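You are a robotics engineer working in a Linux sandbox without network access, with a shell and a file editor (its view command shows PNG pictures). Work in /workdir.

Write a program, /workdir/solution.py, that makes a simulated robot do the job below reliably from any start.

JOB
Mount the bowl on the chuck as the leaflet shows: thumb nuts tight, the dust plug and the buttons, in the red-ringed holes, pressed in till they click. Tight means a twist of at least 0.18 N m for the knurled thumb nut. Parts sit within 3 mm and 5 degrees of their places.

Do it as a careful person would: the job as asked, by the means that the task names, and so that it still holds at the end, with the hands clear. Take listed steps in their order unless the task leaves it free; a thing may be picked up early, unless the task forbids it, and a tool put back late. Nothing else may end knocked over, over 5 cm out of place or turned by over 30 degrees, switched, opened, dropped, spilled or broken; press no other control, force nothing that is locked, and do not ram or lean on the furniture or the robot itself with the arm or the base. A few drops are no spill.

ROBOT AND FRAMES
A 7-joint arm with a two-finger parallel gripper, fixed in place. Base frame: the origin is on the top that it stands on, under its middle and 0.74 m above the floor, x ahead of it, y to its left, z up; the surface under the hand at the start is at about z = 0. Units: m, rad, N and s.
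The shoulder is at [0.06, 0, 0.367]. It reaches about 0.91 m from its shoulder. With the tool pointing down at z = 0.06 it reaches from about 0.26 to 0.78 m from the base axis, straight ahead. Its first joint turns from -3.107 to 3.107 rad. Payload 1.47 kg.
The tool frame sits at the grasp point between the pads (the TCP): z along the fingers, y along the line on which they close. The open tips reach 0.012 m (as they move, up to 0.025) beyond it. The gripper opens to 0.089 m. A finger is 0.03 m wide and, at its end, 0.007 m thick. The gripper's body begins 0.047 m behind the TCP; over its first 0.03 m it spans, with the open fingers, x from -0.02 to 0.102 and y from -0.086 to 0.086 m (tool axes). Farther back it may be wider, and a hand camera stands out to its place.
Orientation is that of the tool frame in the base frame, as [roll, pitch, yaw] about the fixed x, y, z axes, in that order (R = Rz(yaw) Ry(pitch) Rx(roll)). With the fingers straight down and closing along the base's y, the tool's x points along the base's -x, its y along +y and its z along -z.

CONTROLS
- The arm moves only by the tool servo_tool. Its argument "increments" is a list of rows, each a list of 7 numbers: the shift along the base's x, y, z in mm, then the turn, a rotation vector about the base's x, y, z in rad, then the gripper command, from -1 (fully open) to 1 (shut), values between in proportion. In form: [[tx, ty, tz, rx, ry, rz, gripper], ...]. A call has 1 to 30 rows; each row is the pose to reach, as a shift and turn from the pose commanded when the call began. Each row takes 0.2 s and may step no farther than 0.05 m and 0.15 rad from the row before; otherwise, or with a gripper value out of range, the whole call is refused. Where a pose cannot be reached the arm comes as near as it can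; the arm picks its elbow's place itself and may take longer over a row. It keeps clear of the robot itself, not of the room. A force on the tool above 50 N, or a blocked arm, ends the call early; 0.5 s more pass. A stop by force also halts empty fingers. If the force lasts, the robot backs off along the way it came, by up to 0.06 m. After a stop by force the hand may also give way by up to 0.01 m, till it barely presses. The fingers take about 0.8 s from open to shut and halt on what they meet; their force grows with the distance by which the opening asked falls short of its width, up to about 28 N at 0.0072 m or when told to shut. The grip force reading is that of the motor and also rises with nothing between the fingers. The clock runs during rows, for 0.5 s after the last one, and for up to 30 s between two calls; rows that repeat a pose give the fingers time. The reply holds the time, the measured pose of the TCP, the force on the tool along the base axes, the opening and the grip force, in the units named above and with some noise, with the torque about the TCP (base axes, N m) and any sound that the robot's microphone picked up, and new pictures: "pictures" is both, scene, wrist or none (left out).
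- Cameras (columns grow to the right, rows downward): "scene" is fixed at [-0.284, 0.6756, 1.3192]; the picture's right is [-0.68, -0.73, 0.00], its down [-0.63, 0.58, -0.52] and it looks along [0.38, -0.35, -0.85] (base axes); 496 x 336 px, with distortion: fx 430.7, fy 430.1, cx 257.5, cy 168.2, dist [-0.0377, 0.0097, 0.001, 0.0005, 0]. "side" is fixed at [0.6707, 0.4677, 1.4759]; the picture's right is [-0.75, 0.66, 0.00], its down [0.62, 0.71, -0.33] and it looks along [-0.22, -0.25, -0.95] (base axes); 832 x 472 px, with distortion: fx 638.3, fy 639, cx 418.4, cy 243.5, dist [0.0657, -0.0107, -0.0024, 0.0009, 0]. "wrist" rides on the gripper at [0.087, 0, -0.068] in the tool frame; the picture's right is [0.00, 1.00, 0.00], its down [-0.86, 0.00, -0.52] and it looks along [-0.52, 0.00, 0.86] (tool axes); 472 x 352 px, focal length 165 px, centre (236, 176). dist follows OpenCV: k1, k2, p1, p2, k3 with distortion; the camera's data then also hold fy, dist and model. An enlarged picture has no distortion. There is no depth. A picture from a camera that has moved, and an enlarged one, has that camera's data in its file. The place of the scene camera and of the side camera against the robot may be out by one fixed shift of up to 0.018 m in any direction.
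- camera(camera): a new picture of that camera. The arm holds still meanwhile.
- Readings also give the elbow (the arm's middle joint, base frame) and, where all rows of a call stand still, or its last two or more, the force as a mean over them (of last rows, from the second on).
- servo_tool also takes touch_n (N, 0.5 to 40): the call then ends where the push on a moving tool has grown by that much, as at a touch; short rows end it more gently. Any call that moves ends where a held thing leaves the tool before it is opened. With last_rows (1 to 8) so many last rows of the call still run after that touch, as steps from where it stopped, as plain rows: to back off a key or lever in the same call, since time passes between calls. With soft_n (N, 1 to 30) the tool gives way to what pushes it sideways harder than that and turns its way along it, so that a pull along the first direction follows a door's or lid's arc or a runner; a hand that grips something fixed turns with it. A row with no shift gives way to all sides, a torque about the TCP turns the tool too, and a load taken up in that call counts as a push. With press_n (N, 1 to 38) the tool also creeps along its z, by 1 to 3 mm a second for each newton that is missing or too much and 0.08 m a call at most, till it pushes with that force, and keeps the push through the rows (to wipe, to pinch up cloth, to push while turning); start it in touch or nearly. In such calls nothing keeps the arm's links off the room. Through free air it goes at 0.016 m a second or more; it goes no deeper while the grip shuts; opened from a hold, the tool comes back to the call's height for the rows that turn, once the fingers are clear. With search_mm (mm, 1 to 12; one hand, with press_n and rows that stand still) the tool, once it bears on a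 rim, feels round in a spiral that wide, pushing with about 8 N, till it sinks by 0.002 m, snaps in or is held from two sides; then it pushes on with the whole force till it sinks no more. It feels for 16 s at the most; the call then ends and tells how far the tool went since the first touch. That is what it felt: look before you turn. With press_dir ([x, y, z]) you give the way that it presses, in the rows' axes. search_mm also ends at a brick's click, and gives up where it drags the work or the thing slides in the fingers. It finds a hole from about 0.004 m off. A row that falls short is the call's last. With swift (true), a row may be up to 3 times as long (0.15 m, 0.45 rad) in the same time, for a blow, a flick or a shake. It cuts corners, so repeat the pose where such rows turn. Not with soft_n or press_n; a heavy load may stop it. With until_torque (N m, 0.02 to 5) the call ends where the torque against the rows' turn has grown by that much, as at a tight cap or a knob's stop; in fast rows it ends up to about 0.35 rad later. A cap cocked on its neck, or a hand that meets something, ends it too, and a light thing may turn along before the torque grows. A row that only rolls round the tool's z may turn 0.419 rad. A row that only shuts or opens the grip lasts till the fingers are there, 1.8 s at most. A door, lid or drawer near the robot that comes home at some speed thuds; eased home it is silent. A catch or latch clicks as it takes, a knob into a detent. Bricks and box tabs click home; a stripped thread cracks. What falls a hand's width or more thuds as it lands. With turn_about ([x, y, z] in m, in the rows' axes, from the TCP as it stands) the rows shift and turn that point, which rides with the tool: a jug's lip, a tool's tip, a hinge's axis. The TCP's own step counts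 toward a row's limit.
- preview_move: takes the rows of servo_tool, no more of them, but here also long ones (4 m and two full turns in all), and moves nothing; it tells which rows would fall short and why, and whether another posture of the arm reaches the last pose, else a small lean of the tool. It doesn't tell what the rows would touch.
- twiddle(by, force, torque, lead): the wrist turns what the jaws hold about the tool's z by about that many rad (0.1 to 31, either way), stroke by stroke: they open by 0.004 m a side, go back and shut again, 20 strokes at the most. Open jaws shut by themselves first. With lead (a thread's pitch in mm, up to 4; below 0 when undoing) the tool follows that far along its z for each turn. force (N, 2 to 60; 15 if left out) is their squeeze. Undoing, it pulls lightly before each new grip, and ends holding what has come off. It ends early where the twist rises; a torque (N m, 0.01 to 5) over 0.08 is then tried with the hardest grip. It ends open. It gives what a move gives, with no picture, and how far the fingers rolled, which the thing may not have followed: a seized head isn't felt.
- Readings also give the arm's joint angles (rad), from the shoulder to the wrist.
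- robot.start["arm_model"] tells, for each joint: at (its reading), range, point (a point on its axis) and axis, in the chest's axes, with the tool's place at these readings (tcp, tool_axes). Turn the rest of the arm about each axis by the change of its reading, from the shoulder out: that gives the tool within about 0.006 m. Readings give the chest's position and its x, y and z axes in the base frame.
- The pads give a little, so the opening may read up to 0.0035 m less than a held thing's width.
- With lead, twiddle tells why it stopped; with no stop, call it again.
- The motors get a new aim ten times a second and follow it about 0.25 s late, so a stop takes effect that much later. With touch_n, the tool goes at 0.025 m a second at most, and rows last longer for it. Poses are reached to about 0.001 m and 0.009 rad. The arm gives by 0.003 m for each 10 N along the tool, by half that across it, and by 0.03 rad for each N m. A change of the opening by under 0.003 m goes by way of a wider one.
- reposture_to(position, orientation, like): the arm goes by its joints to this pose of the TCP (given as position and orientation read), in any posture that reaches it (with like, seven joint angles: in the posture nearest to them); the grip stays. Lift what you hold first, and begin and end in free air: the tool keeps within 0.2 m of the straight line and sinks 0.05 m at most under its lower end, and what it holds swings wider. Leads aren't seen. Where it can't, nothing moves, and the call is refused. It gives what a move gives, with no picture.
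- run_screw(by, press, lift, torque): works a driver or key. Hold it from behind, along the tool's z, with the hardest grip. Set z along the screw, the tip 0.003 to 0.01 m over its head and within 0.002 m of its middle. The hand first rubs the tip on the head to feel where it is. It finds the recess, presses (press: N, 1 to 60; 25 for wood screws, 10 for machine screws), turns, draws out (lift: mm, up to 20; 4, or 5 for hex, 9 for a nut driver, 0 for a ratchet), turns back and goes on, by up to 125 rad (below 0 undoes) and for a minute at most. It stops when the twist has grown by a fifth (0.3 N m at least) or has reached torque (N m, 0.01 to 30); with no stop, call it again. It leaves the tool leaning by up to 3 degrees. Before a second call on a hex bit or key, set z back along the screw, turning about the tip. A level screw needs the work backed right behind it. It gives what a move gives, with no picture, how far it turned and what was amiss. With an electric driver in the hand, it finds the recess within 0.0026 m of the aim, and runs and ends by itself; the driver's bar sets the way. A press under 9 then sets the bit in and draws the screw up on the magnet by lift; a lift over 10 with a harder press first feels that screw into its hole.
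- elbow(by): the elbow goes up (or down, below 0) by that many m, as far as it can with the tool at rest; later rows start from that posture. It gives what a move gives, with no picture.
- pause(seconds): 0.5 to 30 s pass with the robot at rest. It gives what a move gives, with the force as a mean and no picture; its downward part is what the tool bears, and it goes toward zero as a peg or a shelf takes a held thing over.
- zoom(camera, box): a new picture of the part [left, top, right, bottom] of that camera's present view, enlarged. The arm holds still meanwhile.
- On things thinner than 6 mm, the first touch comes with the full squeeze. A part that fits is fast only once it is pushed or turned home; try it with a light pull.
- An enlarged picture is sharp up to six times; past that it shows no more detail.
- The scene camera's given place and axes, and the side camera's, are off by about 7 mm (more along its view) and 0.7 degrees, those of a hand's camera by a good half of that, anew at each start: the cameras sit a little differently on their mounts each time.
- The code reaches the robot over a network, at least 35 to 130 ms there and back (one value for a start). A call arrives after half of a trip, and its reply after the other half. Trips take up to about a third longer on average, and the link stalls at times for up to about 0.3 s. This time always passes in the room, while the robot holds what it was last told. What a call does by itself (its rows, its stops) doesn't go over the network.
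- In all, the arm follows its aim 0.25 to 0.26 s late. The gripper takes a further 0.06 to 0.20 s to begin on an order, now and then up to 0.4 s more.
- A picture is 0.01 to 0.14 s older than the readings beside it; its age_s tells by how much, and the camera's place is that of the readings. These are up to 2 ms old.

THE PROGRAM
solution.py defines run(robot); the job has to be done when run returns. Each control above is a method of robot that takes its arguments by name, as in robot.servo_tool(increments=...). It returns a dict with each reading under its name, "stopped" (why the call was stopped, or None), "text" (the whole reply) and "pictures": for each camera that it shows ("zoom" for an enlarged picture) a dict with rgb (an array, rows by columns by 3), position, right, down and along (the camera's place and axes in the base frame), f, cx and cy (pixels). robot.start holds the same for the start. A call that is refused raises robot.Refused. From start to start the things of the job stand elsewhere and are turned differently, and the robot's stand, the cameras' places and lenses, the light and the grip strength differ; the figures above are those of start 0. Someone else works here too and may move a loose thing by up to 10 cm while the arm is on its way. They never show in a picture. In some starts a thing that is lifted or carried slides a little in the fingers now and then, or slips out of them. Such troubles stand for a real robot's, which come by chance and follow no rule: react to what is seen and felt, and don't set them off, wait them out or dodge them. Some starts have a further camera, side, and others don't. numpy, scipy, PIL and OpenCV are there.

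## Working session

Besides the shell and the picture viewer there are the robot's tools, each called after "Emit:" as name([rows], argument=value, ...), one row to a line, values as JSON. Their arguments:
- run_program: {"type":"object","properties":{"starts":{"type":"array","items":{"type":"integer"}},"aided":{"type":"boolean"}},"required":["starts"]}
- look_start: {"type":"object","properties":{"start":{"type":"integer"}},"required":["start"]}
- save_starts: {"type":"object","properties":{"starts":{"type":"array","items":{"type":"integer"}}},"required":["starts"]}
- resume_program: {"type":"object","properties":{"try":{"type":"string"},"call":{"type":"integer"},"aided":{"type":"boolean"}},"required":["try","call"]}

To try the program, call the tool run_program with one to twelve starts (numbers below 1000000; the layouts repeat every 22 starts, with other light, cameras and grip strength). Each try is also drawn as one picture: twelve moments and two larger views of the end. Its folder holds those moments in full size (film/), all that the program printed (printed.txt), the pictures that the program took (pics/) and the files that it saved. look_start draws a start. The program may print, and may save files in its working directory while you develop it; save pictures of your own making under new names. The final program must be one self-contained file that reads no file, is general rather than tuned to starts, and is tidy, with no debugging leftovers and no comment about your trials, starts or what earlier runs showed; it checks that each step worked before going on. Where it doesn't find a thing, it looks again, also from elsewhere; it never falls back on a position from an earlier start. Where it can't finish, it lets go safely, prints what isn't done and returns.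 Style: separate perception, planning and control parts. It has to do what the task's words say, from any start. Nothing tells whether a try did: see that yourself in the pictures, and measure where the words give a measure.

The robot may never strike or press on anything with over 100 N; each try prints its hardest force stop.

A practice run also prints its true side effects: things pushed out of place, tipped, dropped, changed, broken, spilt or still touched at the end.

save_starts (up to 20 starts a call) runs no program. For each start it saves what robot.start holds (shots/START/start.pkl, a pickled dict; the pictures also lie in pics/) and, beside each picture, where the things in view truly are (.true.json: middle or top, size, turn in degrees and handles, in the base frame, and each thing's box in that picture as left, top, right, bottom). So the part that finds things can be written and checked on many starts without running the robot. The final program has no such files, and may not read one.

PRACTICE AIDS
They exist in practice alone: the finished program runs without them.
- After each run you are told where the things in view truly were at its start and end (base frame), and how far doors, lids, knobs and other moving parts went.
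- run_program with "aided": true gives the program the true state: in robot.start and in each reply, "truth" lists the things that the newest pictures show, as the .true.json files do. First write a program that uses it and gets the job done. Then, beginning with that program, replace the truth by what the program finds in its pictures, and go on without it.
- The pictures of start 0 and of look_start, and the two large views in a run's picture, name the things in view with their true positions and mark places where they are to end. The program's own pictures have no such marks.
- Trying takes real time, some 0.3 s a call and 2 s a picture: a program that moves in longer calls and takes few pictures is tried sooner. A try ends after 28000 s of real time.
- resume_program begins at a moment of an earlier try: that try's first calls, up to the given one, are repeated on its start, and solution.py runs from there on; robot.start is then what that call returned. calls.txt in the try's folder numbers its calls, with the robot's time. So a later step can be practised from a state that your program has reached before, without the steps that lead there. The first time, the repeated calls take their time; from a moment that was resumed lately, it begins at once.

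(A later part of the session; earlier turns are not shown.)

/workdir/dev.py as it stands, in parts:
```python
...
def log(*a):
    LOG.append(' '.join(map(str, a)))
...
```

```bash
cd /workdir && grep -v ' zoom ' runs/020_start1/log.txt | sed -n '18,75p' | cut -c1-260; echo ...; tail -32 runs/020_start1/log.txt | cut -c1-330
```

```text
41 38s reposture_to [-0.2  -0.25 -0.15  2.72 -0.06  0.67 -2.81] -> [0.37, -0.1098, 0.1958] F [0.5, 0.6, 0.6] M [0.0, 0.01, 0.0] w 88.8  
== inspect thumb nut upright [ 0.4684 -0.012 ]
43 44s reposture_to [-0.2  -0.03 -0.    2.64 -0.    0.54 -1.04] -> [0.4138, -0.0725, 0.1597] F [-0.1, 0.2, 0.2] M [-0.01, 0.01, 0.0] w 88.8  
44 44s reposture_to [-0.2   0.1  -0.    2.65 -0.    0.4  -1.04] -> [0.414, -0.0722, 0.1211] F [-0.6, -0.4, 0.2] M [0.0, 0.01, -0.01] w 88.8  
47 49s reposture_to [-0.12  0.07 -0.    2.47 -0.    0.6   1.55] -> [0.4645, -0.05, 0.1697] F [1.0, -0.1, -0.5] M [-0.02, 0.02, -0.02] w 88.8  
== take thumb nut upright [ 0.4652 -0.0142]
50 54s reposture_to [-0.03  0.22 -0.    2.46  0.    0.46 -0.29] -> [0.4725, -0.012, 0.1241] F [-0.1, 0.3, -0.2] M [-0.01, 0.01, -0.05] w 88.8  
   way: ends upright cost 4.7 tilt 0.00 open 16 goal [ 0.4729 -0.0121  0.03  ]
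51 56s servo_tool (1, [0.0, 0.0, 0.0], 0.06, {}) -> [0.4723, -0.012, 0.124] F [-0.1, -0.26, 0.05] M [0.02, 0.01, 0.0] w 41.7  {"joints allow a turn about the tool's z of": [4.189, -3.491]}
53 58s servo_tool (2, [0.6, -0.1, -54.0], 0.06, {'touch_n': 5}) -> [0.4748, -0.0127, 0.0695] F [-0.3, -0.7, 0.7] M [-0.03, 0.0, -0.02] w 41.7  {"joints allow a turn about the tool's z of": [4.189, -3.491]}
54 59s servo_tool (1, [-1.9, 0.6, 0.5], 0.06, {'touch_n': 6}) -> [0.4729, -0.012, 0.0697] F [0.1, 0.5, -0.9] M [0.01, -0.01, 0.03] w 41.7  {"joints allow a turn about the tool's z of": [4.189, -3.491]}
55 62s servo_tool (8, [-0.0, -0.1, -35.7], 0.06, {'touch_n': 4}) -> [0.4717, -0.0118, 0.035] F [-0.7, 0.3, 0.4] M [-0.01, 0.0, 0.0] w 41.7  {"joints allow a turn about the tool's z of": [4.189, -3.665]}
56 62s servo_tool (2, [1.2, -0.3, -5.0], 0.06, {'touch_n': 6}) -> [0.4733, -0.0118, 0.0297] F [0.3, -0.1, -0.9] M [0.0, 0.0, 0.02] w 41.7  {"joints allow a turn about the tool's z of": [4.189, -3.665]}
57 63s servo_tool (1, [-0.4, -0.3, 0.3], 0.06, {'touch_n': 6}) -> [0.4725, -0.0124, 0.0297] F [0.5, 1.0, -0.8] M [0.01, 0.01, 0.0] w 41.7  {"joints allow a turn about the tool's z of": [4.189, -3.665]}
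58 64s servo_tool (1, [0.4, 0.3, 0.3], 0.06, {'touch_n': 6}) -> [0.4727, -0.0125, 0.0298] F [0.0, -1.0, 0.7] M [-0.04, 0.02, 0.04] w 41.7  {"joints allow a turn about the tool's z of": [4.189, -3.665]}
59 65s servo_tool (1, [0.2, 0.4, 0.2], 0.06, {'touch_n': 6}) -> [0.4734, -0.0119, 0.0305] F [0.3, 0.6, 0.8] M [0.0, -0.03, -0.01] w 41.7  {"joints allow a turn about the tool's z of": [4.189, -3.665]}
60 65s servo_tool (1, [-0.5, -0.2, -0.5], 0.06, {'touch_n': 6}) -> [0.4721, -0.0121, 0.0296] F [0.8, -0.5, 0.5] M [0.04, -0.01, 0.01] w 41.7  {"joints allow a turn about the tool's z of": [4.189, -3.665]}
61 67s servo_tool (2, [0.0, 0.0, 0.0], 1.0, {}) -> [0.4724, -0.0119, 0.0295] F [0.2, 0.29, 0.24] M [0.0, 0.02, 0.0] w 26.2  {"joints allow a turn about the tool's z of": [4.189, -3.665]}
62 69s servo_tool (9, [0.5, -0.2, 40.5], 1.0, {}) -> [0.4731, -0.0118, 0.0697] F [1.0, 1.1, -0.4] M [0.01, 0.02, 0.0] w 26.2  {"joints allow a turn about the tool's z of": [4.189, -3.491]}
63 71s servo_tool (6, [-0.2, -0.3, 60.8], 1.0, {}) -> [0.4728, -0.0125, 0.1313] F [0.1, -0.2, -1.6] M [-0.02, -0.01, 0.01] w 26.2  {"joints allow a turn about the tool's z of": [4.189, -3.491]}
== put_down upright
64 74s reposture_to [1.34 0.31 0.   2.29 0.   0.54 0.26] -> [0.1629, 0.4469, 0.13] F [-0.5, 0.4, -1.1] M [0.01, 0.03, -0.01] w 26.2  
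   way: ends upright cost 5.0 tilt -0.00 open 16 goal [0.1633 0.4468 0.0295]
65 76s servo_tool (3, [0.4, -0.1, -60.5], 1.0, {'touch_n': 4}) -> [0.1636, 0.4472, 0.0688] F [-0.6, 0.8, -1.3] M [0.04, 0.0, 0.01] w 26.2  {"joints allow a turn about the tool's z of": [3.491, -4.014]}
66 79s servo_tool (8, [-0.3, -0.4, -36.3], 1.0, {'touch_n': 3}) -> [0.1635, 0.4463, 0.0327] F [0.9, -0.7, -0.8] M [0.0, 0.02, 0.02] w 26.2  {"joints allow a turn about the tool's z of": [3.491, -4.189]}
67 79s servo_tool (1, [-0.2, 0.5, -1.2], 1.0, {'touch_n': 6}) -> [0.1633, 0.4472, 0.0315] F [-0.7, 0.0, -1.1] M [0.02, 0.03, 0.0] w 26.2  {"joints allow a turn about the tool's z of": [3.491, -4.014]}
68 82s servo_tool (11, [-0.0, -0.4, -5.0], 1.0, {'touch_n': 1.5}) -> [0.1628, 0.4469, 0.0293] F [-0.3, 0.5, 0.0] M [0.01, 0.01, -0.01] w 26.2 stopped in row 8: the force on the tool changed by as much as was asked; the commanded pose now lies on the row's line
69 83s servo_tool (1, [0.0, 0.0, 0.0], 0.06, {}) -> [0.1628, 0.4469, 0.0293] F [0.1, 0.1, 0.14] M [-0.02, -0.03, 0.0] w 42.2  {"joints allow a turn about the tool's z of": [3.491, -4.189]}
70 84s servo_tool (6, [0.5, -0.1, 40.2], 0.06, {}) -> [0.1633, 0.4471, 0.0698] F [0.7, 0.3, -0.2] M [0.01, 0.01, -0.03] w 42.2  {"joints allow a turn about the tool's z of": [3.491, -4.014]}
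71 85s servo_tool (2, [-0.0, -0.3, 54.0], 0.06, {}) -> [0.1632, 0.4466, 0.123] F [0.1, 0.6, 0.0] M [-0.03, 0.0, -0.01] w 42.2  {"joints allow a turn about the tool's z of": [3.491, -4.014]}
== inspect button upright [ 0.3491 -0.219 ]
72 87s servo_tool (1, [0.0, 0.0, 0.0], -1.0, {}) -> [0.1635, 0.4466, 0.1234] F [0.26, 0.15, -0.19] M [-0.01, -0.05, 0.0] w 88.8  {"joints allow a turn about the tool's z of": [3.491, -4.014]}
73 89s reposture_to [ 0.42  0.19  0.03  2.41 -0.01  0.54  1.17] -> [0.4458, 0.1839, 0.1442] F [1.2, 0.4, 0.0] M [0.02, 0.02, -0.02] w 88.8  
74 91s reposture_to [-0.45  0.06 -0.    2.52 -0.    0.56  2.06] -> [0.4144, -0.171, 0.16] F [0.6, 0.3, 0.7] M [0.0, 0.01, 0.01] w 88.8  
75 93s reposture_to [-0.45  0.17 -0.    2.53 -0.    0.44  2.06] -> [0.4147, -0.1711, 0.1239] F [-0.3, -0.2, -0.9] M [0.05, -0.02, 0.0] w 88.8  
78 95s reposture_to [-0.64 -0.03 -0.    2.63 -0.    0.54  1.03] -> [0.3491, -0.2181, 0.1599] F [-1.0, -0.3, 0.1] M [0.01, 0.03, 0.0] w 88.8  
79 96s reposture_to [-0.64  0.17 -0.    2.64  0.    0.33  1.03] -> [0.3491, -0.2174, 0.1028] F [-0.3, -0.6, 0.2] M [0.03, -0.04, 0.0] w 88.8  
== take button upright [ 0.3498 -0.2144]
82 100s reposture_to [-0.65  0.1  -0.    2.63  0.    0.42  0.66] -> [0.352, -0.2219, 0.1246] F [0.8, -0.2, -0.8] M [0.0, 0.0, -0.02] w 88.8  
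   way: ends upright cost 6.7 tilt 0.00 open 16 goal [ 0.3519 -0.2222  0.0386]
83 102s servo_tool (1, [0.0, 0.0, 0.0], 0.22, {}) -> [0.352, -0.2221, 0.1245] F [0.2, -0.08, 0.19] M [0.01, 0.0, 0.03] w 34.4  {"joints allow a turn about the tool's z of": [2.443, -3.84]}
85 104s servo_tool (2, [-0.1, -0.1, -45.9], 0.22, {'touch_n': 5}) -> [0.352, -0.222, 0.0788] F [-0.3, 0.0, 0.2] M [-0.01, -0.04, -0.02] w 34.4  {"joints allow a turn about the tool's z of": [3.316, -4.538]}
86 106s servo_tool (8, [-0.1, -0.2, -36.2], 0.22, {'touch_n': 4}) -> [0.3515, -0.2231, 0.0427] F [0.5, -0.2, -0.4] M [0.0, -0.03, -0.05] w 34.4  {"joints allow a turn about the tool's z of": [3.316, -4.538]}
87 107s servo_tool (2, [0.4, 0.9, -4.1], 0.22, {'touch_n': 6}) -> [0.3526, -0.2218, 0.0386] F [0.5, 0.0, 0.3] M [0.0, -0.03, 0.0] w 34.4  {"joints allow a turn about the tool's z of": [3.316, -4.538]}
88 108s servo_tool (1, [-0.7, -0.4, -0.0], 0.22, {'touch_n': 6}) -> [0.3514, -0.2222, 0.0383] F [-0.7, 0.2, -0.7] M [-0.02, 0.01, 0.0] w 34.4  {"joints allow a turn about the tool's z of": [3.316, -4.538]}
89 109s servo_tool (1, [0.5, 0.0, 0.3], 0.22, {'touch_n': 6}) -> [0.3515, -0.2223, 0.0384] F [-0.9, 0.4, 0.2] M [0.0, -0.01, 0.01] w 34.4  {"joints allow a turn about the tool's z of": [3.316, -4.538]}
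90 109s servo_tool (1, [0.4, 0.1, 0.2], 0.22, {'touch_n': 6}) -> [0.3523, -0.2218, 0.0395] F [-0.6, 0.2, 1.1] M [-0.03, 0.02, -0.01] w 34.4  {"joints allow a turn about the tool's z of": [3.316, -4.538]}
91 110s servo_tool (1, [-0.4, -0.4, -0.9], 0.22, {'touch_n': 6}) -> [0.3521, -0.2221, 0.0385] F [-0.1, 0.2, -0.1] M [0.02, -0.01, 0.03] w 34.4  {"joints allow a turn about the tool's z of": [3.316, -4.538]}
92 112s servo_tool (2, [0.0, 0.0, 0.0], 1.0, {}) -> [0.3519, -0.2223, 0.0384] F [-0.14, 0.19, 0.1] M [0.0, 0.0, 0.01] w 18.1  {"joints allow a turn about the tool's z of": [3.316, -4.538]}
93 114s servo_tool (9, [-0.0, 0.1, 40.2], 1.0, {}) -> [0.3516, -0.2219, 0.0782] F [-0.7, -0.9, 0.1] M [-0.01, 0.01, -0.01] w 18.1  {"joints allow a turn about the tool's z of": [3.316, -4.538]}
94 116s servo_tool (6, [0.3, -0.3, 60.9], 1.0, {}) -> [0.3526, -0.2227, 0.1386] F [-0.2, 0.5, 0.1] M [0.03, 0.01, 0.07] w 18.1  {"joints allow a turn about the tool's z of": [2.443, -3.665]}
== put_down upright
95 119s reposture_to [-1.67  0.22  0.    2.4   0.01  0.53  0.25] -> [0.0178, -0.4266, 0.1388] F [0.3, -0.1, 0.3] M [0.0, -0.01, 0.01] w 18.1  
   way: ends upright cost 4.9 tilt -0.01 open 16 goal [ 0.0172 -0.4276  0.0384]
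96 122s servo_tool (3, [-0.6, -1.0, -60.4], 1.0, {'touch_n': 4}) -> [0.0158, -0.4289, 0.078] F [0.5, 1.1, -0.7] M [-0.03, -0.03, 0.0] w 18.1  {"joints allow a turn about the tool's z of": [3.665, -4.014]}
97 125s servo_tool (8, [1.4, 1.3, -36.6], 1.0, {'touch_n': 3}) -> [0.0186, -0.4272, 0.0421] F [0.2, -0.1, 0.6] M [0.0, 0.01, 0.01] w 18.1  {"joints allow a turn about the tool's z of": [3.665, -4.189]}
98 126s servo_tool (1, [-1.4, -0.4, -1.7], 1.0, {'touch_n': 6}) -> [0.0163, -0.4274, 0.0411] F [-0.1, -0.1, -0.6] M [0.0, -0.01, 0.0] w 18.1  {"joints allow a turn about the tool's z of": [3.665, -4.189]}
99 126s servo_tool (1, [0.9, -0.2, -0.7], 1.0, {'touch_n': 6}) -> [0.0176, -0.4277, 0.0398] F [1.4, -0.5, 0.0] M [-0.08, 0.01, 0.0] w 18.1  {"joints allow a turn about the tool's z of": [3.665, -4.189]}
...
   way: ends seated cost 0.1 tilt 0.00 open 16 goal [ 0.5831 -0.2114  0.03  ]
290 390s servo_tool (1, [0.0, 0.0, 0.0], 0.06, {}) -> [0.5833, -0.2113, 0.1243] F [0.09, 0.29, -0.01] M [-0.01, -0.02, -0.01] w 41.8  {"joints allow a turn about the tool's z of": [2.443, -4.887]}
291 zoom [182. 118. 289. 199.]
292 393s servo_tool (2, [-0.2, -0.1, -54.3], 0.06, {'touch_n': 5}) -> [0.5817, -0.213, 0.0698] F [0.2, -0.3, 0.7] M [-0.01, -0.02, -0.02] w 41.8  {"joints allow a turn about the tool's z of": [2.443, -4.887]}
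293 394s servo_tool (1, [1.4, 1.6, 0.2], 0.06, {'touch_n': 6}) -> [0.5834, -0.2112, 0.0692] F [0.3, 0.0, 0.4] M [0.03, 0.05, -0.02] w 41.8  {"joints allow a turn about the tool's z of": [2.443, -4.887]}
294 396s servo_tool (8, [-0.3, -0.2, -35.2], 0.06, {'touch_n': 4}) -> [0.5838, -0.2099, 0.0344] F [0.5, 0.2, 0.1] M [0.01, 0.0, 0.01] w 41.8  {"joints allow a turn about the tool's z of": [2.443, -4.887]}
295 397s servo_tool (2, [-0.7, -1.5, -4.4], 0.06, {'touch_n': 6}) -> [0.5838, -0.2117, 0.0295] F [0.1, -0.2, 0.9] M [-0.02, 0.0, -0.03] w 41.8  {"joints allow a turn about the tool's z of": [2.443, -4.887]}
296 398s servo_tool (1, [-0.7, 0.3, 0.5], 0.06, {'touch_n': 6}) -> [0.5821, -0.2114, 0.0305] F [-0.2, -0.1, -0.7] M [0.0, 0.0, 0.02] w 41.8  {"joints allow a turn about the tool's z of": [2.443, -4.887]}
297 399s servo_tool (1, [1.0, 0.0, -0.5], 0.06, {'touch_n': 6}) -> [0.5837, -0.2113, 0.0293] F [-0.3, 0.1, 0.6] M [-0.03, -0.03, 0.03] w 41.8  {"joints allow a turn about the tool's z of": [2.443, -4.887]}
298 399s servo_tool (1, [-0.6, -0.1, 0.7], 0.06, {'touch_n': 6}) -> [0.5829, -0.2107, 0.0311] F [-0.3, 0.5, -0.9] M [-0.02, 0.0, 0.02] w 41.8  {"joints allow a turn about the tool's z of": [2.443, -4.887]}
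299 400s servo_tool (1, [0.2, -0.7, -1.1], 0.06, {'touch_n': 6}) -> [0.583, -0.2114, 0.0293] F [-0.1, 0.2, 0.1] M [-0.02, 0.01, 0.0] w 41.8  {"joints allow a turn about the tool's z of": [2.443, -4.887]}
300 402s servo_tool (2, [0.0, 0.0, 0.0], 1.0, {}) -> [0.5836, -0.2124, 0.0292] F [0.0, 0.03, 0.06] M [-0.03, -0.02, 0.02] w 26.1  {"joints allow a turn about the tool's z of": [2.443, -4.887]}
301 404s servo_tool (9, [-0.5, 1.0, 40.8], 1.0, {}) -> [0.583, -0.2101, 0.0699] F [-0.5, 0.1, -1.7] M [0.02, 0.01, 0.01] w 26.1  {"joints allow a turn about the tool's z of": [2.443, -4.887]}
302 406s servo_tool (6, [0.1, -1.3, 60.6], 1.0, {}) -> [0.5822, -0.2117, 0.1312] F [0.0, -0.5, -1.3] M [0.0, -0.02, 0.0] w 26.1  {"joints allow a turn about the tool's z of": [2.443, -4.887]}
== fit thumb nut upright [ 0.3766 -0.0787]
303 408s reposture_to [-0.24 -0.18 -0.    2.74  0.    0.59  0.53] -> [0.3777, -0.0791, 0.1749] F [-0.2, 0.3, -1.1] M [0.05, 0.03, -0.02] w 26.1  
   way: ends seated cost 1.7 tilt -0.01 open 16 goal [ 0.3776 -0.0791  0.1272]
304 zoom [187. 181. 285. 254.]
305 410s servo_tool (6, [-0.1, 0.0, -29.7], 1.0, {'touch_n': 4}) -> [0.3772, -0.0794, 0.1451] F [-0.7, -1.1, 0.1] M [0.0, 0.01, 0.0] w 26.1  {"joints allow a turn about the tool's z of": [2.443, -3.665]}
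306 411s servo_tool (1, [0.4, 0.3, -3.9], 1.0, {'touch_n': 6}) -> [0.3772, -0.0794, 0.141] F [-0.2, 0.4, -1.1] M [-0.02, -0.03, -0.04] w 26.1  {"joints allow a turn about the tool's z of": [2.443, -3.665]}
307 412s servo_tool (1, [0.4, 0.3, 0.2], 1.0, {'touch_n': 6}) -> [0.3779, -0.0785, 0.141] F [0.6, -0.3, -0.4] M [0.0, 0.04, -0.02] w 26.1  {"joints allow a turn about the tool's z of": [2.443, -3.665]}
308 412s servo_tool (1, [-0.3, -0.6, 0.2], 1.0, {'touch_n': 6}) -> [0.3774, -0.0788, 0.1414] F [1.2, -0.3, -0.6] M [0.0, -0.04, 0.0] w 26.1  {"joints allow a turn about the tool's z of": [2.443, -3.491]}
309 413s servo_tool (1, [0.2, -0.3, -0.2], 1.0, {'touch_n': 6}) -> [0.3788, -0.0793, 0.1411] F [0.4, -1.0, 0.0] M [-0.01, 0.0, 0.0] w 26.1  {"joints allow a turn about the tool's z of": [2.443, -3.491]}
310 414s servo_tool (1, [-1.2, 0.2, 0.1], 1.0, {'touch_n': 6}) -> [0.3771, -0.0792, 0.1416] F [0.8, -0.3, -1.1] M [0.02, 0.02, 0.02] w 26.1  {"joints allow a turn about the tool's z of": [2.443, -3.491]}
311 415s servo_tool (8, [0.5, 0.1, -15.4], 1.0, {'touch_n': 3}) -> [0.3771, -0.0794, 0.1375] F [-0.7, -0.2, -0.6] M [-0.05, 0.03, -0.02] w 26.1 stopped in row 4: the force on the tool changed by as much as was asked; the commanded pose now lies on the row's line, as far along as the tool got {"joints allow a turn about the tool'
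312 476s twiddle {'by': 31, 'lead': 1.0, 'torque': 0.25} -> [0.376, -0.08, 0.1342] F [-0.04, -0.08, -0.07] M [-0.02, -0.03, 0.0] w 40.0  {'fingers rolled': 17.802, 'strokes': 7}
313 536s twiddle {'by': 31, 'lead': 1.0, 'torque': 0.25} -> [0.3757, -0.0804, 0.1323] F [0.06, 0.15, 0.06] M [0.02, -0.01, 0.0] w 40.0  {'fingers rolled': 15.708, 'strokes': 6}
314 590s twiddle {'by': 31, 'lead': 1.0, 'torque': 0.25} -> [0.3758, -0.0801, 0.1307] F [0.06, -0.07, 0.05] M [0.01, -0.02, -0.06] w 40.0 the twist at the wrist rose to the torque asked for {'fingers rolled': 6.772, 'strokes': 6}
315 591s servo_tool (1, [0.0, 0.0, 0.0], 0.06, {}) -> [0.3758, -0.0801, 0.1306] F [0.12, -0.04, -0.3] M [-0.01, -0.03, 0.05] w 41.9  {"joints allow a turn about the tool's z of": [3.491, -2.443]}
316 594s servo_tool (10, [1.8, 1.0, 36.6], 0.06, {}) -> [0.3769, -0.0793, 0.1671] F [-0.8, -0.1, 0.5] M [-0.01, 0.02, 0.03] w 41.9  {"joints allow a turn about the tool's z of": [2.618, -3.665]}
317 594s servo_tool (1, [0.7, 0.2, 5.1], 0.06, {}) -> [0.3781, -0.0796, 0.1725] F [0.0, 0.1, -0.7] M [-0.03, -0.03, -0.01] w 41.9  {"joints allow a turn about the tool's z of": [2.618, -3.665]}
!! STUCK not seated thumb nut 45.3
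```

View /workdir/runs/020_start1/film.png

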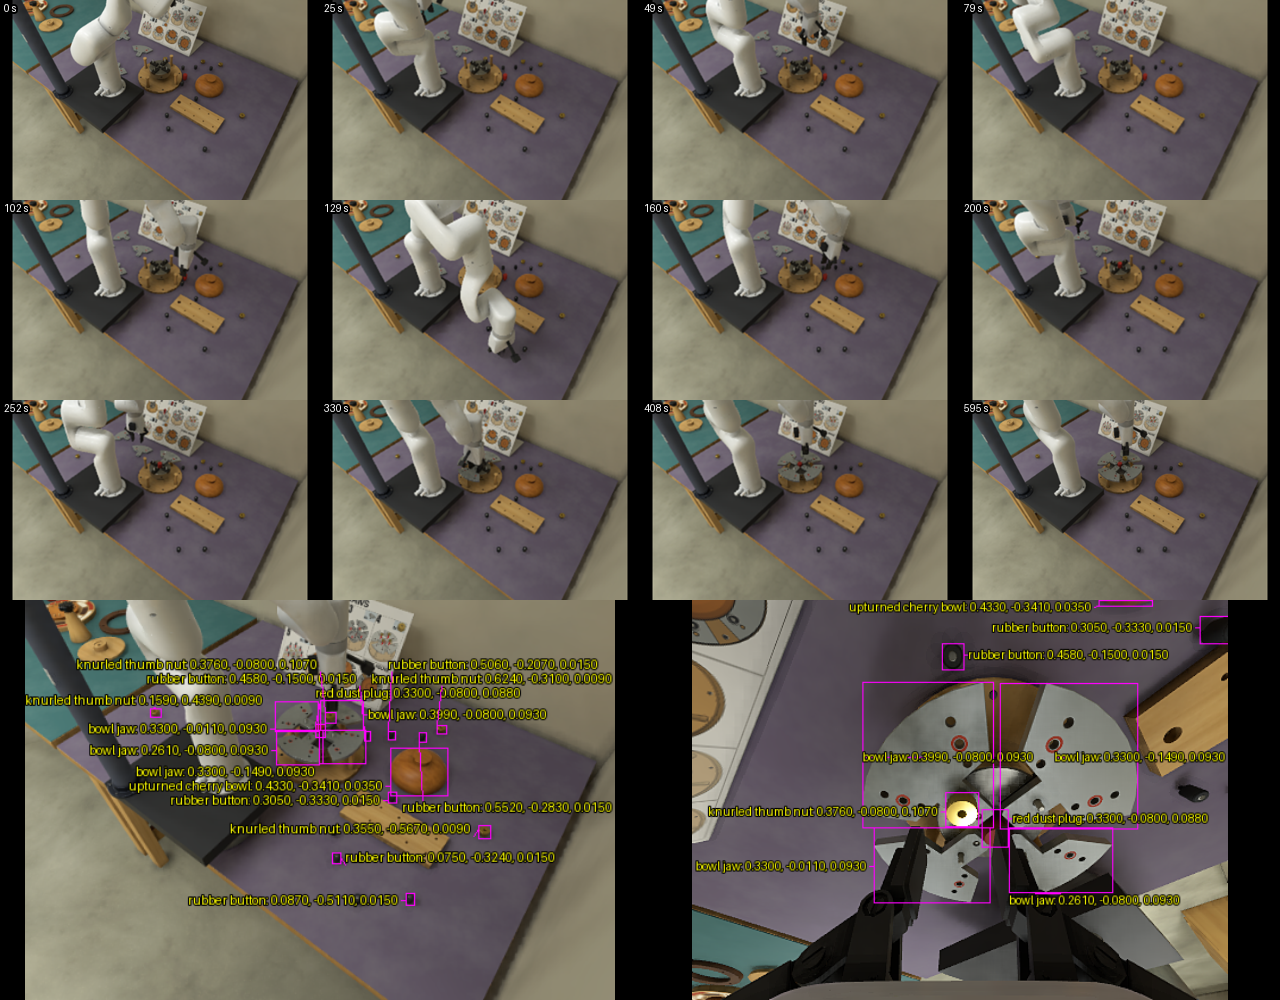

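```bash
cd /workdir && cat > t9.py <<'EOF'
import re,sys,numpy as np,ast
np.set_printoptions(precision=2,suppress=True,linewidth=170)
seqs=[];cur=None
for l in open('runs/020_start1/log.txt'):
    m=re.match(r'\d+ (\d+)s (\w+) (.*) -> (\[[^\]]*\])',l)
    if not m: continue
    p=np.array(ast.literal_eval(m[4]))*1e3
    if m[2]!='servo_tool' or 'stopped' in l or 'press_n' in l or 'sank' in l: cur=[(np.zeros(3),p,0,m[2])]; seqs.append(cur); continue
    o=ast.literal_eval(m[3])
    if cur is None: continue
    cur.append((cur[-1][0]+o[1],p,np.linalg.norm(o[1]),'touch' if 'touch_n' in l else 'plain'))
for lag in (1,2,3,5,8):
    d=np.array([(s[i+lag][1]-s[i+lag][0])-(s[i][1]-s[i][0]) for s in seqs for i in range(1,len(s)-lag)]); print('lag',lag,len(d),d.std(0))
for lo,hi in((0,.01),(.01,3),(3,10),(10,45),(45,200)):
  for k in('touch','plain'):
    d=np.array([(s[i+1][1]-s[i+1][0])-(s[i][1]-s[i][0]) for s in seqs for i in range(len(s)-1) if lo<=s[i+1][2]<hi and s[i+1][3]==k])
    if len(d): print('len',lo,hi,k,len(d),d.mean(0),d.std(0))
e=np.vstack([np.array([x[1]-x[0] for x in s[1:]])-(s[0][1]) for s in seqs if len(s)>4 and s[0][3]=='reposture_to']); print('against the reposture reading',e.mean(0),e.std(0))
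EOF
python t9.py; grep -v ' zoom ' runs/020_start1/log.txt | sed 's/{"joints allow.*//' | awk '/== fit/{p=1} /== mount/{p=0} p' | cut -c1-250 | head -62
```

```text
lag 1 145 [0.55 0.45 0.44]
lag 2 121 [0.62 0.55 0.5 ]
lag 3 97 [0.57 0.49 0.49]
lag 5 60 [0.66 0.54 0.55]
lag 8 28 [0.76 0.62 0.55]
len 0 0.01 plain 31 [ 0.1  -0.05  0.06] [0.2  0.27 0.3 ]
len 0.01 3 touch 66 [ 0.   -0.01 -0.01] [0.5  0.42 0.48]
len 3 10 touch 14 [ 0.21  0.2  -0.14] [0.38 0.43 0.29]
len 3 10 plain 1 [ 0.5 -0.5  0.3] [0. 0. 0.]
len 10 45 touch 16 [-0.02  0.09  0.21] [0.71 0.56 0.39]
len 10 45 plain 21 [-0.15 -0.04 -0.  ] [0.45 0.44 0.4 ]
len 45 200 touch 10 [-0.03 -0.25 -0.18] [0.94 0.7  0.5 ]
len 45 200 plain 10 [-0.28 -0.1  -0.06] [0.59 0.36 0.6 ]
against the reposture reading [ 0.03 -0.07  0.09] [0.52 0.57 0.51]
== fit dust plug upright [ 0.3306 -0.0787]
135 175s reposture_to [-0.28 -0.26 -0.    2.69 -0.    0.92 -0.02] -> [0.3313, -0.0789, 0.1974] F [-0.4, 0.2, 0.5] M [0.0, 0.02, -0.09] w 24.7  
   way: ends seated cost 1.6 tilt -0.21 open 16 goal [ 0.3314 -0.0792  0.1204]
137 178s servo_tool (12, [0.1, -0.3, -59.0], 1.0, {'touch_n': 4}) -> [0.3318, -0.0791, 0.1395] F [-0.4, -0.1, 0.3] M [0.03, 0.01, 0.03] w 24.7  
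138 179s servo_tool (2, [-0.4, -0.1, -5.1], 1.0, {'touch_n': 6}) -> [0.3312, -0.0793, 0.1341] F [-0.5, 1.3, -1.0] M [0.01, 0.0, -0.01] w 24.7  
139 180s servo_tool (1, [0.2, 0.1, 0.3], 1.0, {'touch_n': 6}) -> [0.331, -0.0795, 0.1343] F [0.0, -0.4, 0.2] M [-0.01, 0.0, 0.0] w 24.7  
140 181s servo_tool (1, [0.4, 0.3, 0.1], 1.0, {'touch_n': 6}) -> [0.3319, -0.0789, 0.1344] F [0.1, 0.0, -0.3] M [0.01, 0.0, -0.01] w 24.7  
141 182s servo_tool (1, [-0.5, -0.3, 0.0], 1.0, {'touch_n': 6}) -> [0.3309, -0.0793, 0.134] F [0.1, -0.1, -0.3] M [0.03, 0.03, 0.0] w 24.7  
142 182s servo_tool (1, [0.5, 0.1, 0.4], 1.0, {'touch_n': 6}) -> [0.331, -0.0795, 0.134] F [1.1, 0.2, -0.1] M [-0.01, 0.01, 0.0] w 24.7  
143 184s servo_tool (8, [0.4, 0.3, -14.6], 1.0, {'touch_n': 3}) -> [0.3319, -0.0797, 0.13] F [-0.2, -0.3, 1.7] M [-0.04, 0.03, 0.0] w 24.7 stopped in row 5: the force on the tool changed by as much as was asked; the commanded pose now lies on the row
144 186s servo_tool (5, [0.0, 0.0, 0.0], 1.0, {'press_n': 12, 'press_dir': [0, 0, -1], 'search_mm': 4}) -> [0.331, -0.0804, 0.1203] F [-2.54, -1.17, 4.99] M [-0.03, 0.01, 0.0] w 24.7 stopped in row 5: it sank and bears again, or is held from two side
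145 188s servo_tool (1, [0.0, 0.0, 0.0], 0.08, {}) -> [0.3311, -0.0801, 0.1204] F [0.42, 1.45, 0.13] M [0.03, 0.0, 0.02] w 40.8  
146 190s servo_tool (6, [0.3, 0.9, 40.0], 0.08, {}) -> [0.3311, -0.0794, 0.161] F [-0.3, 0.0, 0.0] M [0.0, -0.01, -0.01] w 40.8  
147 190s servo_tool (1, [0.3, 0.2, 10.5], 0.08, {}) -> [0.3315, -0.0794, 0.1716] F [-0.1, -0.2, -0.3] M [0.02, 0.02, -0.01] w 40.8  
== fit jaw upright [ 0.3996 -0.0787]
168 225s reposture_to [-0.25 -0.2   0.    2.77 -0.01  0.57 -0.24] -> [0.3712, -0.0783, 0.1725] F [0.5, 0.0, -3.2] M [0.01, 0.08, 0.01] w 29.9  
   way: ends seated cost 0.5 tilt 0.01 open 16 goal [ 0.371  -0.078   0.1147]
170 227s servo_tool (6, [-0.2, 0.3, -29.8], 1.0, {'touch_n': 4}) -> [0.3702, -0.0781, 0.1428] F [0.0, 0.2, -1.5] M [0.01, 0.09, 0.0] w 29.9  
171 228s servo_tool (2, [0.8, 0.1, -4.1], 1.0, {'touch_n': 6}) -> [0.3715, -0.0775, 0.1386] F [-0.5, 0.0, -2.3] M [0.0, 0.08, -0.03] w 29.9  
172 229s servo_tool (1, [-0.5, -0.5, 0.1], 1.0, {'touch_n': 6}) -> [0.3715, -0.0776, 0.1386] F [-0.4, 0.4, -1.7] M [0.03, 0.06, 0.02] w 29.9  
173 230s servo_tool (1, [-0.5, -0.4, 0.1], 1.0, {'touch_n': 6}) -> [0.371, -0.079, 0.1391] F [0.1, 0.0, -1.4] M [0.02, 0.1, 0.02] w 29.9  
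174 230s servo_tool (1, [0.0, 1.0, -0.4], 1.0, {'touch_n': 6}) -> [0.3708, -0.0769, 0.1383] F [0.2, 0.2, -1.7] M [-0.03, 0.09, 0.0] w 29.9  
175 231s servo_tool (1, [0.2, -1.1, 0.4], 1.0, {'touch_n': 6}) -> [0.3709, -0.0785, 0.1382] F [-0.4, 0.4, -2.3] M [-0.01, 0.12, -0.03] w 29.9  
176 232s servo_tool (13, [0.1, 0.5, -24.5], 1.0, {'touch_n': 3}) -> [0.3705, -0.0786, 0.1348] F [-0.9, -0.5, -1.3] M [-0.01, 0.08, 0.01] w 29.9 stopped in row 4: the force on the tool changed by as much as was asked; the commanded pose now lies on th
177 236s servo_tool (5, [0.0, 0.0, 0.0], 1.0, {'press_n': 12, 'press_dir': [0, 0, -1], 'search_mm': 4}) -> [0.3694, -0.0797, 0.1146] F [-1.55, -0.67, 2.98] M [-0.04, 0.08, 0.02] w 29.9 stopped in row 5: it sank and bears again, or is held from two si
178 237s servo_tool (1, [0.0, 0.0, 0.0], -0.03, {}) -> [0.3694, -0.0797, 0.1146] F [0.16, 0.1, -0.45] M [0.01, -0.03, -0.02] w 45.7  
179 238s servo_tool (6, [1.6, 1.7, 40.1], -0.03, {}) -> [0.3718, -0.0781, 0.1548] F [0.2, 1.3, 0.4] M [-0.03, 0.0, 0.01] w 45.7  
180 239s servo_tool (1, [-0.8, 0.1, 13.7], -0.03, {}) -> [0.3708, -0.0782, 0.168] F [-0.1, -0.4, 0.0] M [0.01, 0.02, 0.0] w 45.7  
== fit jaw upright [ 0.3306 -0.0097]
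202 270s reposture_to [-0.14 -0.38  0.    2.92 -0.    0.61 -1.71] -> [0.33, -0.0378, 0.1728] F [0.8, -0.9, -2.6] M [-0.07, 0.0, -0.02] w 30.3  
   way: ends seated cost 0.7 tilt -0.01 open 16 goal [ 0.3309 -0.0372  0.1154]
204 272s servo_tool (6, [0.9, 0.6, -29.4], 1.0, {'touch_n': 4}) -> [0.3309, -0.0366, 0.1429] F [0.1, 0.6, -1.7] M [-0.04, 0.0, -0.02] w 30.3  
205 273s servo_tool (1, [0.0, -0.6, -3.5], 1.0, {'touch_n': 6}) -> [0.3316, -0.0373, 0.1397] F [-0.2, -0.5, -2.4] M [-0.08, 0.01, -0.02] w 30.3  
206 274s servo_tool (1, [-0.7, 0.1, -0.3], 1.0, {'touch_n': 6}) -> [0.3311, -0.0377, 0.1401] F [-0.2, 1.0, -1.8] M [-0.08, 0.01, -0.02] w 30.3  
207 274s servo_tool (1, [-0.2, 0.5, -0.7], 1.0, {'touch_n': 6}) -> [0.3301, -0.037, 0.1383] F [-0.3, 0.6, -2.9] M [-0.1, -0.01, -0.01] w 30.3  
208 275s servo_tool (1, [0.8, -0.2, 1.1], 1.0, {'touch_n': 6}) -> [0.3314, -0.037, 0.1399] F [0.3, -0.2, -1.2] M [-0.09, -0.03, -0.02] w 30.3  
209 276s servo_tool (1, [-0.5, -0.2, -0.5], 1.0, {'touch_n': 6}) -> [0.3312, -0.037, 0.1397] F [0.2, 0.2, -2.5] M [-0.08, -0.01, -0.01] w 30.3  
210 277s servo_tool (13, [-0.3, -0.2, -25.3], 1.0, {'touch_n': 3}) -> [0.3309, -0.0375, 0.1349] F [-0.3, 0.9, -2.4] M [-0.07, 0.03, -0.01] w 30.3 stopped in row 4: the force on the tool changed by as much as was asked; the commanded pose now lies on 
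211 281s servo_tool (5, [0.0, 0.0, 0.0], 1.0, {'press_n': 12, 'press_dir': [0, 0, -1], 'search_mm': 4}) -> [0.33, -0.038, 0.1149] F [-1.7, -0.27, 2.62] M [-0.05, -0.05, -0.04] w 30.3 stopped in row 5: it sank and bears again, or is held from two side
212 282s servo_tool (1, [0.0, 0.0, 0.0], -0.03, {}) -> [0.3302, -0.0381, 0.115] F [-0.24, -0.08, -0.62] M [-0.03, 0.03, -0.01] w 45.6  
213 283s servo_tool (6, [0.7, 0.9, 40.4], -0.03, {}) -> [0.3308, -0.0378, 0.1554] F [-0.1, 0.5, 0.2] M [-0.02, 0.01, -0.04] w 45.6  
214 284s servo_tool (1, [0.1, 0.6, 13.1], -0.03, {}) -> [0.3309, -0.0371, 0.1686] F [0.4, -0.8, -0.7] M [0.04, -0.02, -0.01] w 45.6  
== fit jaw upright [ 0.2616 -0.0787]
235 318s reposture_to [-0.33 -0.52 -0.    3.02  0.    0.65  2.8 ] -> [0.2887, -0.0789, 0.1727] F [-0.3, -0.4, -2.5] M [-0.01, -0.07, 0.0] w 30.1  
   way: ends seated cost 1.6 tilt 0.01 open 16 goal [ 0.2885 -0.0792  0.1146]
237 320s servo_tool (7, [-0.2, -0.3, -30.1], 1.0, {'touch_n': 4}) -> [0.2882, -0.0791, 0.1424] F [0.7, -0.4, -2.8] M [0.0, -0.1, 0.01] w 30.1  
238 320s servo_tool (1, [0.3, -0.1, -3.8], 1.0, {'touch_n': 6}) -> [0.2882, -0.079, 0.1383] F [0.2, -0.6, -1.8] M [0.02, -0.08, -0.04] w 30.1  
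239 321s servo_tool (1, [0.3, -0.2, 0.3], 1.0, {'touch_n': 6}) -> [0.2887, -0.0799, 0.1391] F [0.7, -0.4, -2.7] M [0.04, -0.08, 0.01] w 30.1  
240 322s servo_tool (1, [-0.2, 0.7, -0.5], 1.0, {'touch_n': 6}) -> [0.2886, -0.0795, 0.1382] F [-0.3, 0.2, -1.9] M [0.0, -0.08, -0.01] w 30.1  
241 323s servo_tool (1, [-0.1, 0.3, 0.4], 1.0, {'touch_n': 6}) -> [0.2878, -0.079, 0.1379] F [0.2, -0.5, -2.9] M [0.02, -0.09, 0.0] w 30.1  
242 324s servo_tool (1, [0.7, -0.2, 0.7], 1.0, {'touch_n': 6}) -> [0.2896, -0.0787, 0.1391] F [0.1, 0.3, -2.9] M [0.01, -0.08, 0.0] w 30.1  
243 325s servo_tool (13, [-1.1, -0.5, -25.5], 1.0, {'touch_n': 3}) -> [0.2894, -0.0796, 0.1357] F [-0.5, 0.2, -2.4] M [0.0, -0.06, -0.01] w 30.1 stopped in row 4: the force on the tool changed by as much as was asked; the commanded pose now lies on t
244 328s servo_tool (5, [0.0, 0.0, 0.0], 1.0, {'press_n': 12, 'press_dir': [0, 0, -1], 'search_mm': 4}) -> [0.2876, -0.0803, 0.1148] F [-2.43, -0.29, 3.52] M [0.0, -0.09, 0.02] w 30.1 stopped in row 5: it sank and bears again, or is held from two sid
245 330s servo_tool (1, [0.0, 0.0, 0.0], -0.03, {}) -> [0.2877, -0.0804, 0.1149] F [-0.22, 0.0, -0.2] M [0.0, -0.01, -0.01] w 45.7  
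246 331s servo_tool (5, [0.8, 1.2, 39.7], -0.03, {}) -> [0.2883, -0.079, 0.1552] F [0.3, 0.2, -0.1] M [-0.06, 0.03, -0.02] w 45.9  
247 332s servo_tool (1, [0.2, -0.2, 13.3], -0.03, {}) -> [0.2878, -0.0787, 0.1679] F [-0.1, 0.4, 0.0] M [-0.01, 0.02, -0.03] w 45.4  
== fit jaw upright [ 0.3306 -0.1477]
269 365s reposture_to [-0.42 -0.29  0.    2.85 -0.01  0.59  1.16] -> [0.3298, -0.1196, 0.1725] F [-0.1, -0.8, -1.8] M [0.07, 0.01, -0.02] w 29.8  
   way: ends seated cost 0.8 tilt 0.01 open 16 goal [ 0.3302 -0.1198  0.1155]
271 366s servo_tool (6, [0.4, -0.2, -29.0], 1.0, {'touch_n': 4}) -> [0.3308, -0.1203, 0.1441] F [-0.3, -0.6, -1.9] M [0.09, 0.0, 0.01] w 29.8  
272 368s servo_tool (2, [-0.6, 0.5, -4.6], 1.0, {'touch_n': 6}) -> [0.3301, -0.1189, 0.139] F [0.8, 0.3, -2.4] M [0.06, 0.06, -0.03] w 29.8  
273 368s servo_tool (1, [0.1, -0.9, 0.5], 1.0, {'touch_n': 6}) -> [0.33, -0.1205, 0.1395] F [0.0, -0.5, -2.0] M [0.06, 0.03, -0.02] w 29.8  
```

```bash
cd /workdir && ls && ls src runs && wc -l src/* && cat mk.sh dev.py devx.py
```

```text
ba0.py
ba1.py
col0.py
dev.py
devx.py
dset.py
exp1.py
exp2.py
exp3.py
explib.py
geo.py
kin0.py
kinv.py
kinv2.py
lay.py
meas1.py
mk.sh
mont.py
mosaic0.py
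pics
runs
shots
solution.py
src
start0
t1.py
t2.py
t3.py
t4.py
t5.py
t6.py
t7.py
t8.py
t9.py
t_plan.py
t_table.py
tmp
runs:
002_start1
003_start0
004_start0
005_start0
006_start0
007_start0
008_start0
009_start0
010_start0
011_start0
012_start0
013_start10
013_start6
014_start10
015_start10
016_start5
017_start0
017_start1
017_start10
017_start12
017_start14
017_start16
017_start2
017_start4
017_start6
017_start7
018_start14
019_start1
020_start1

src:
a_shapes.py
b_view.py
b_view2.py
c_plan.py
c_plan2.py
d_arm.py
e_job.py
  304 src/a_shapes.py
  161 src/b_view.py
  207 src/b_view2.py
  225 src/c_plan.py
  252 src/c_plan2.py
  130 src/d_arm.py
  296 src/e_job.py
 1575 total
#!/bin/bash
cd /workdir
if [ "$1" = final ]; then cat src/[a-e]_*.py > solution.py
else cat src/[a-e]_*.py > solution.py; sed '/^#DEVX/{r devx.py
d}' dev.py >> solution.py; fi
python -c "compile(open('solution.py').read(),'s','exec')" && wc -l solution.py


# ---- development wrapper (not part of the final program) ----
import pickle, time, traceback, os
np.set_printoptions(precision=4, suppress=True, linewidth=200)
LOG = []; DATA = []; N = [0]; CUR = {}
def log(*a):
    LOG.append(' '.join(map(str, a)))
def say(*a):
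    log('!!', *a); print('[%d]' % N[0], *a)
SKIP = {'text','pictures','truth','elbow','chest position','chest axes','joint angles','clock','position','orientation','force','moment','grip_width','grip_force','stopped','mean force'}
class Spy:
    def __init__(s, robot): s.r = robot; s.start = robot.start; s.Refused = robot.Refused
    def __getattr__(s, name):
        def call(**k):
            N[0] += 1
            try: r = getattr(s.r, name)(**k)
            except s.r.Refused as e:
                say('REFUSED', name, str(e)[:150]); raise
            if 'truth' in r: CUR['truth'] = r['truth']
            if name == 'zoom': CUR['pic'] = r['pictures']['zoom']; log(N[0], 'zoom', np.round(k['box'])); return r
            if 'position' not in r: log(N[0], name, r['text'][:300]); return r
            opts = {a: b for a, b in k.items() if a not in ('increments', 'position', 'orientation', 'like')}
            if name == 'servo_tool': opts = (len(k['increments']), np.round(k['increments'][-1][:3], 1).tolist(), round(k['increments'][-1][6], 2), opts)
            if name == 'reposture_to':
                opts = np.round(k['like'], 2)
                if np.abs(np.array(r['joint angles']) - k['like']).max() > .15: log('   posture differs', np.round(r['joint angles'], 2))
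            log(N[0], '%.0fs' % r['clock'], name, opts, '->', r['position'], 'F', r.get('mean force', r['force']), 'M', r['moment'], 'w %.1f' % (r['grip_width'] * 1e3), r['stopped'] or '', {a: b for a, b in r.items() if a not in SKIP} or '')
            return r
        return call
def traced(cls, name, show=lambda *a: ''):
    f = getattr(cls, name)
    def g(self, *a, **k):
        log('==', name, show(self, *a)); return f(self, *a, **k)
    setattr(cls, name, g)
D_ = lambda t: '%s %s %s' % (t.kind.name, t.stance, t.spot[:2, 3])
traced(Handler, 'inspect', lambda s, t: D_(t)); traced(Handler, 'take', lambda s, t, seat: D_(t)); traced(Handler, 'put_down', lambda s, t: s.hold.ends)
traced(Handler, 'search', lambda s, k: k.name); traced(Job, 'fit', lambda s, t: D_(t)); traced(Job, 'mount', lambda s, t: t.kind.name)
_rec = Job.recover
def recover(self, thing, setback):
    say('setback:', setback, D_(thing) if thing else ''); return _rec(self, thing, setback)
Job.recover = recover
_trav = Handler.travel
def travel(self, ways):
    w = _trav(self, ways)
    if w is None: log('   no way')
    elif w.hold is not None:
        g = w.poses[2]; log('   way: ends', w.hold.ends, 'cost %.1f tilt %.2f open %.0f' % (w.cost, np.arccos(min(1, -g[2, 2])) * np.sign(g[2, 0]), 1e3 * (w.opening - w.hold.width)), 'goal', g[:3, 3])
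    return w
Handler.travel = travel
#DEVX
def run(robot):
    t0 = time.time(); spy = Spy(robot)
    try:
        job = Job(spy); CUR['job'] = job; job.run(); say('done')
    except Stuck as e: say('STUCK', e)
    except Exception: say(traceback.format_exc()[-900:])
    finally:
        print('calls', N[0], 'real %.0fs' % (time.time() - t0), 'cpu %.0fs' % time.process_time())
        open('log.txt', 'w').write('\n'.join(LOG)); pickle.dump(DATA, open('data.pkl', 'wb'))
_pih = Job.part_in_hand
def part_in_hand(self):
    k = self.hold.kind; F = self.arm.tool @ np.linalg.inv(self.hold.tool)
    v = self.eye.close_up(apply(F, (0, 0, k.height / 2)), 1.1 * k.radius + 0.012)
    DATA.append(('hand', k.name, CUR['pic'], self.arm.tool.copy(), self.hold.tool.copy(), self.arm.opening, self.eye.seat, self.eye.lens.cast, CUR.get('truth'), N[0]))
    return _pih(self)
Job.part_in_hand = part_in_hand
```

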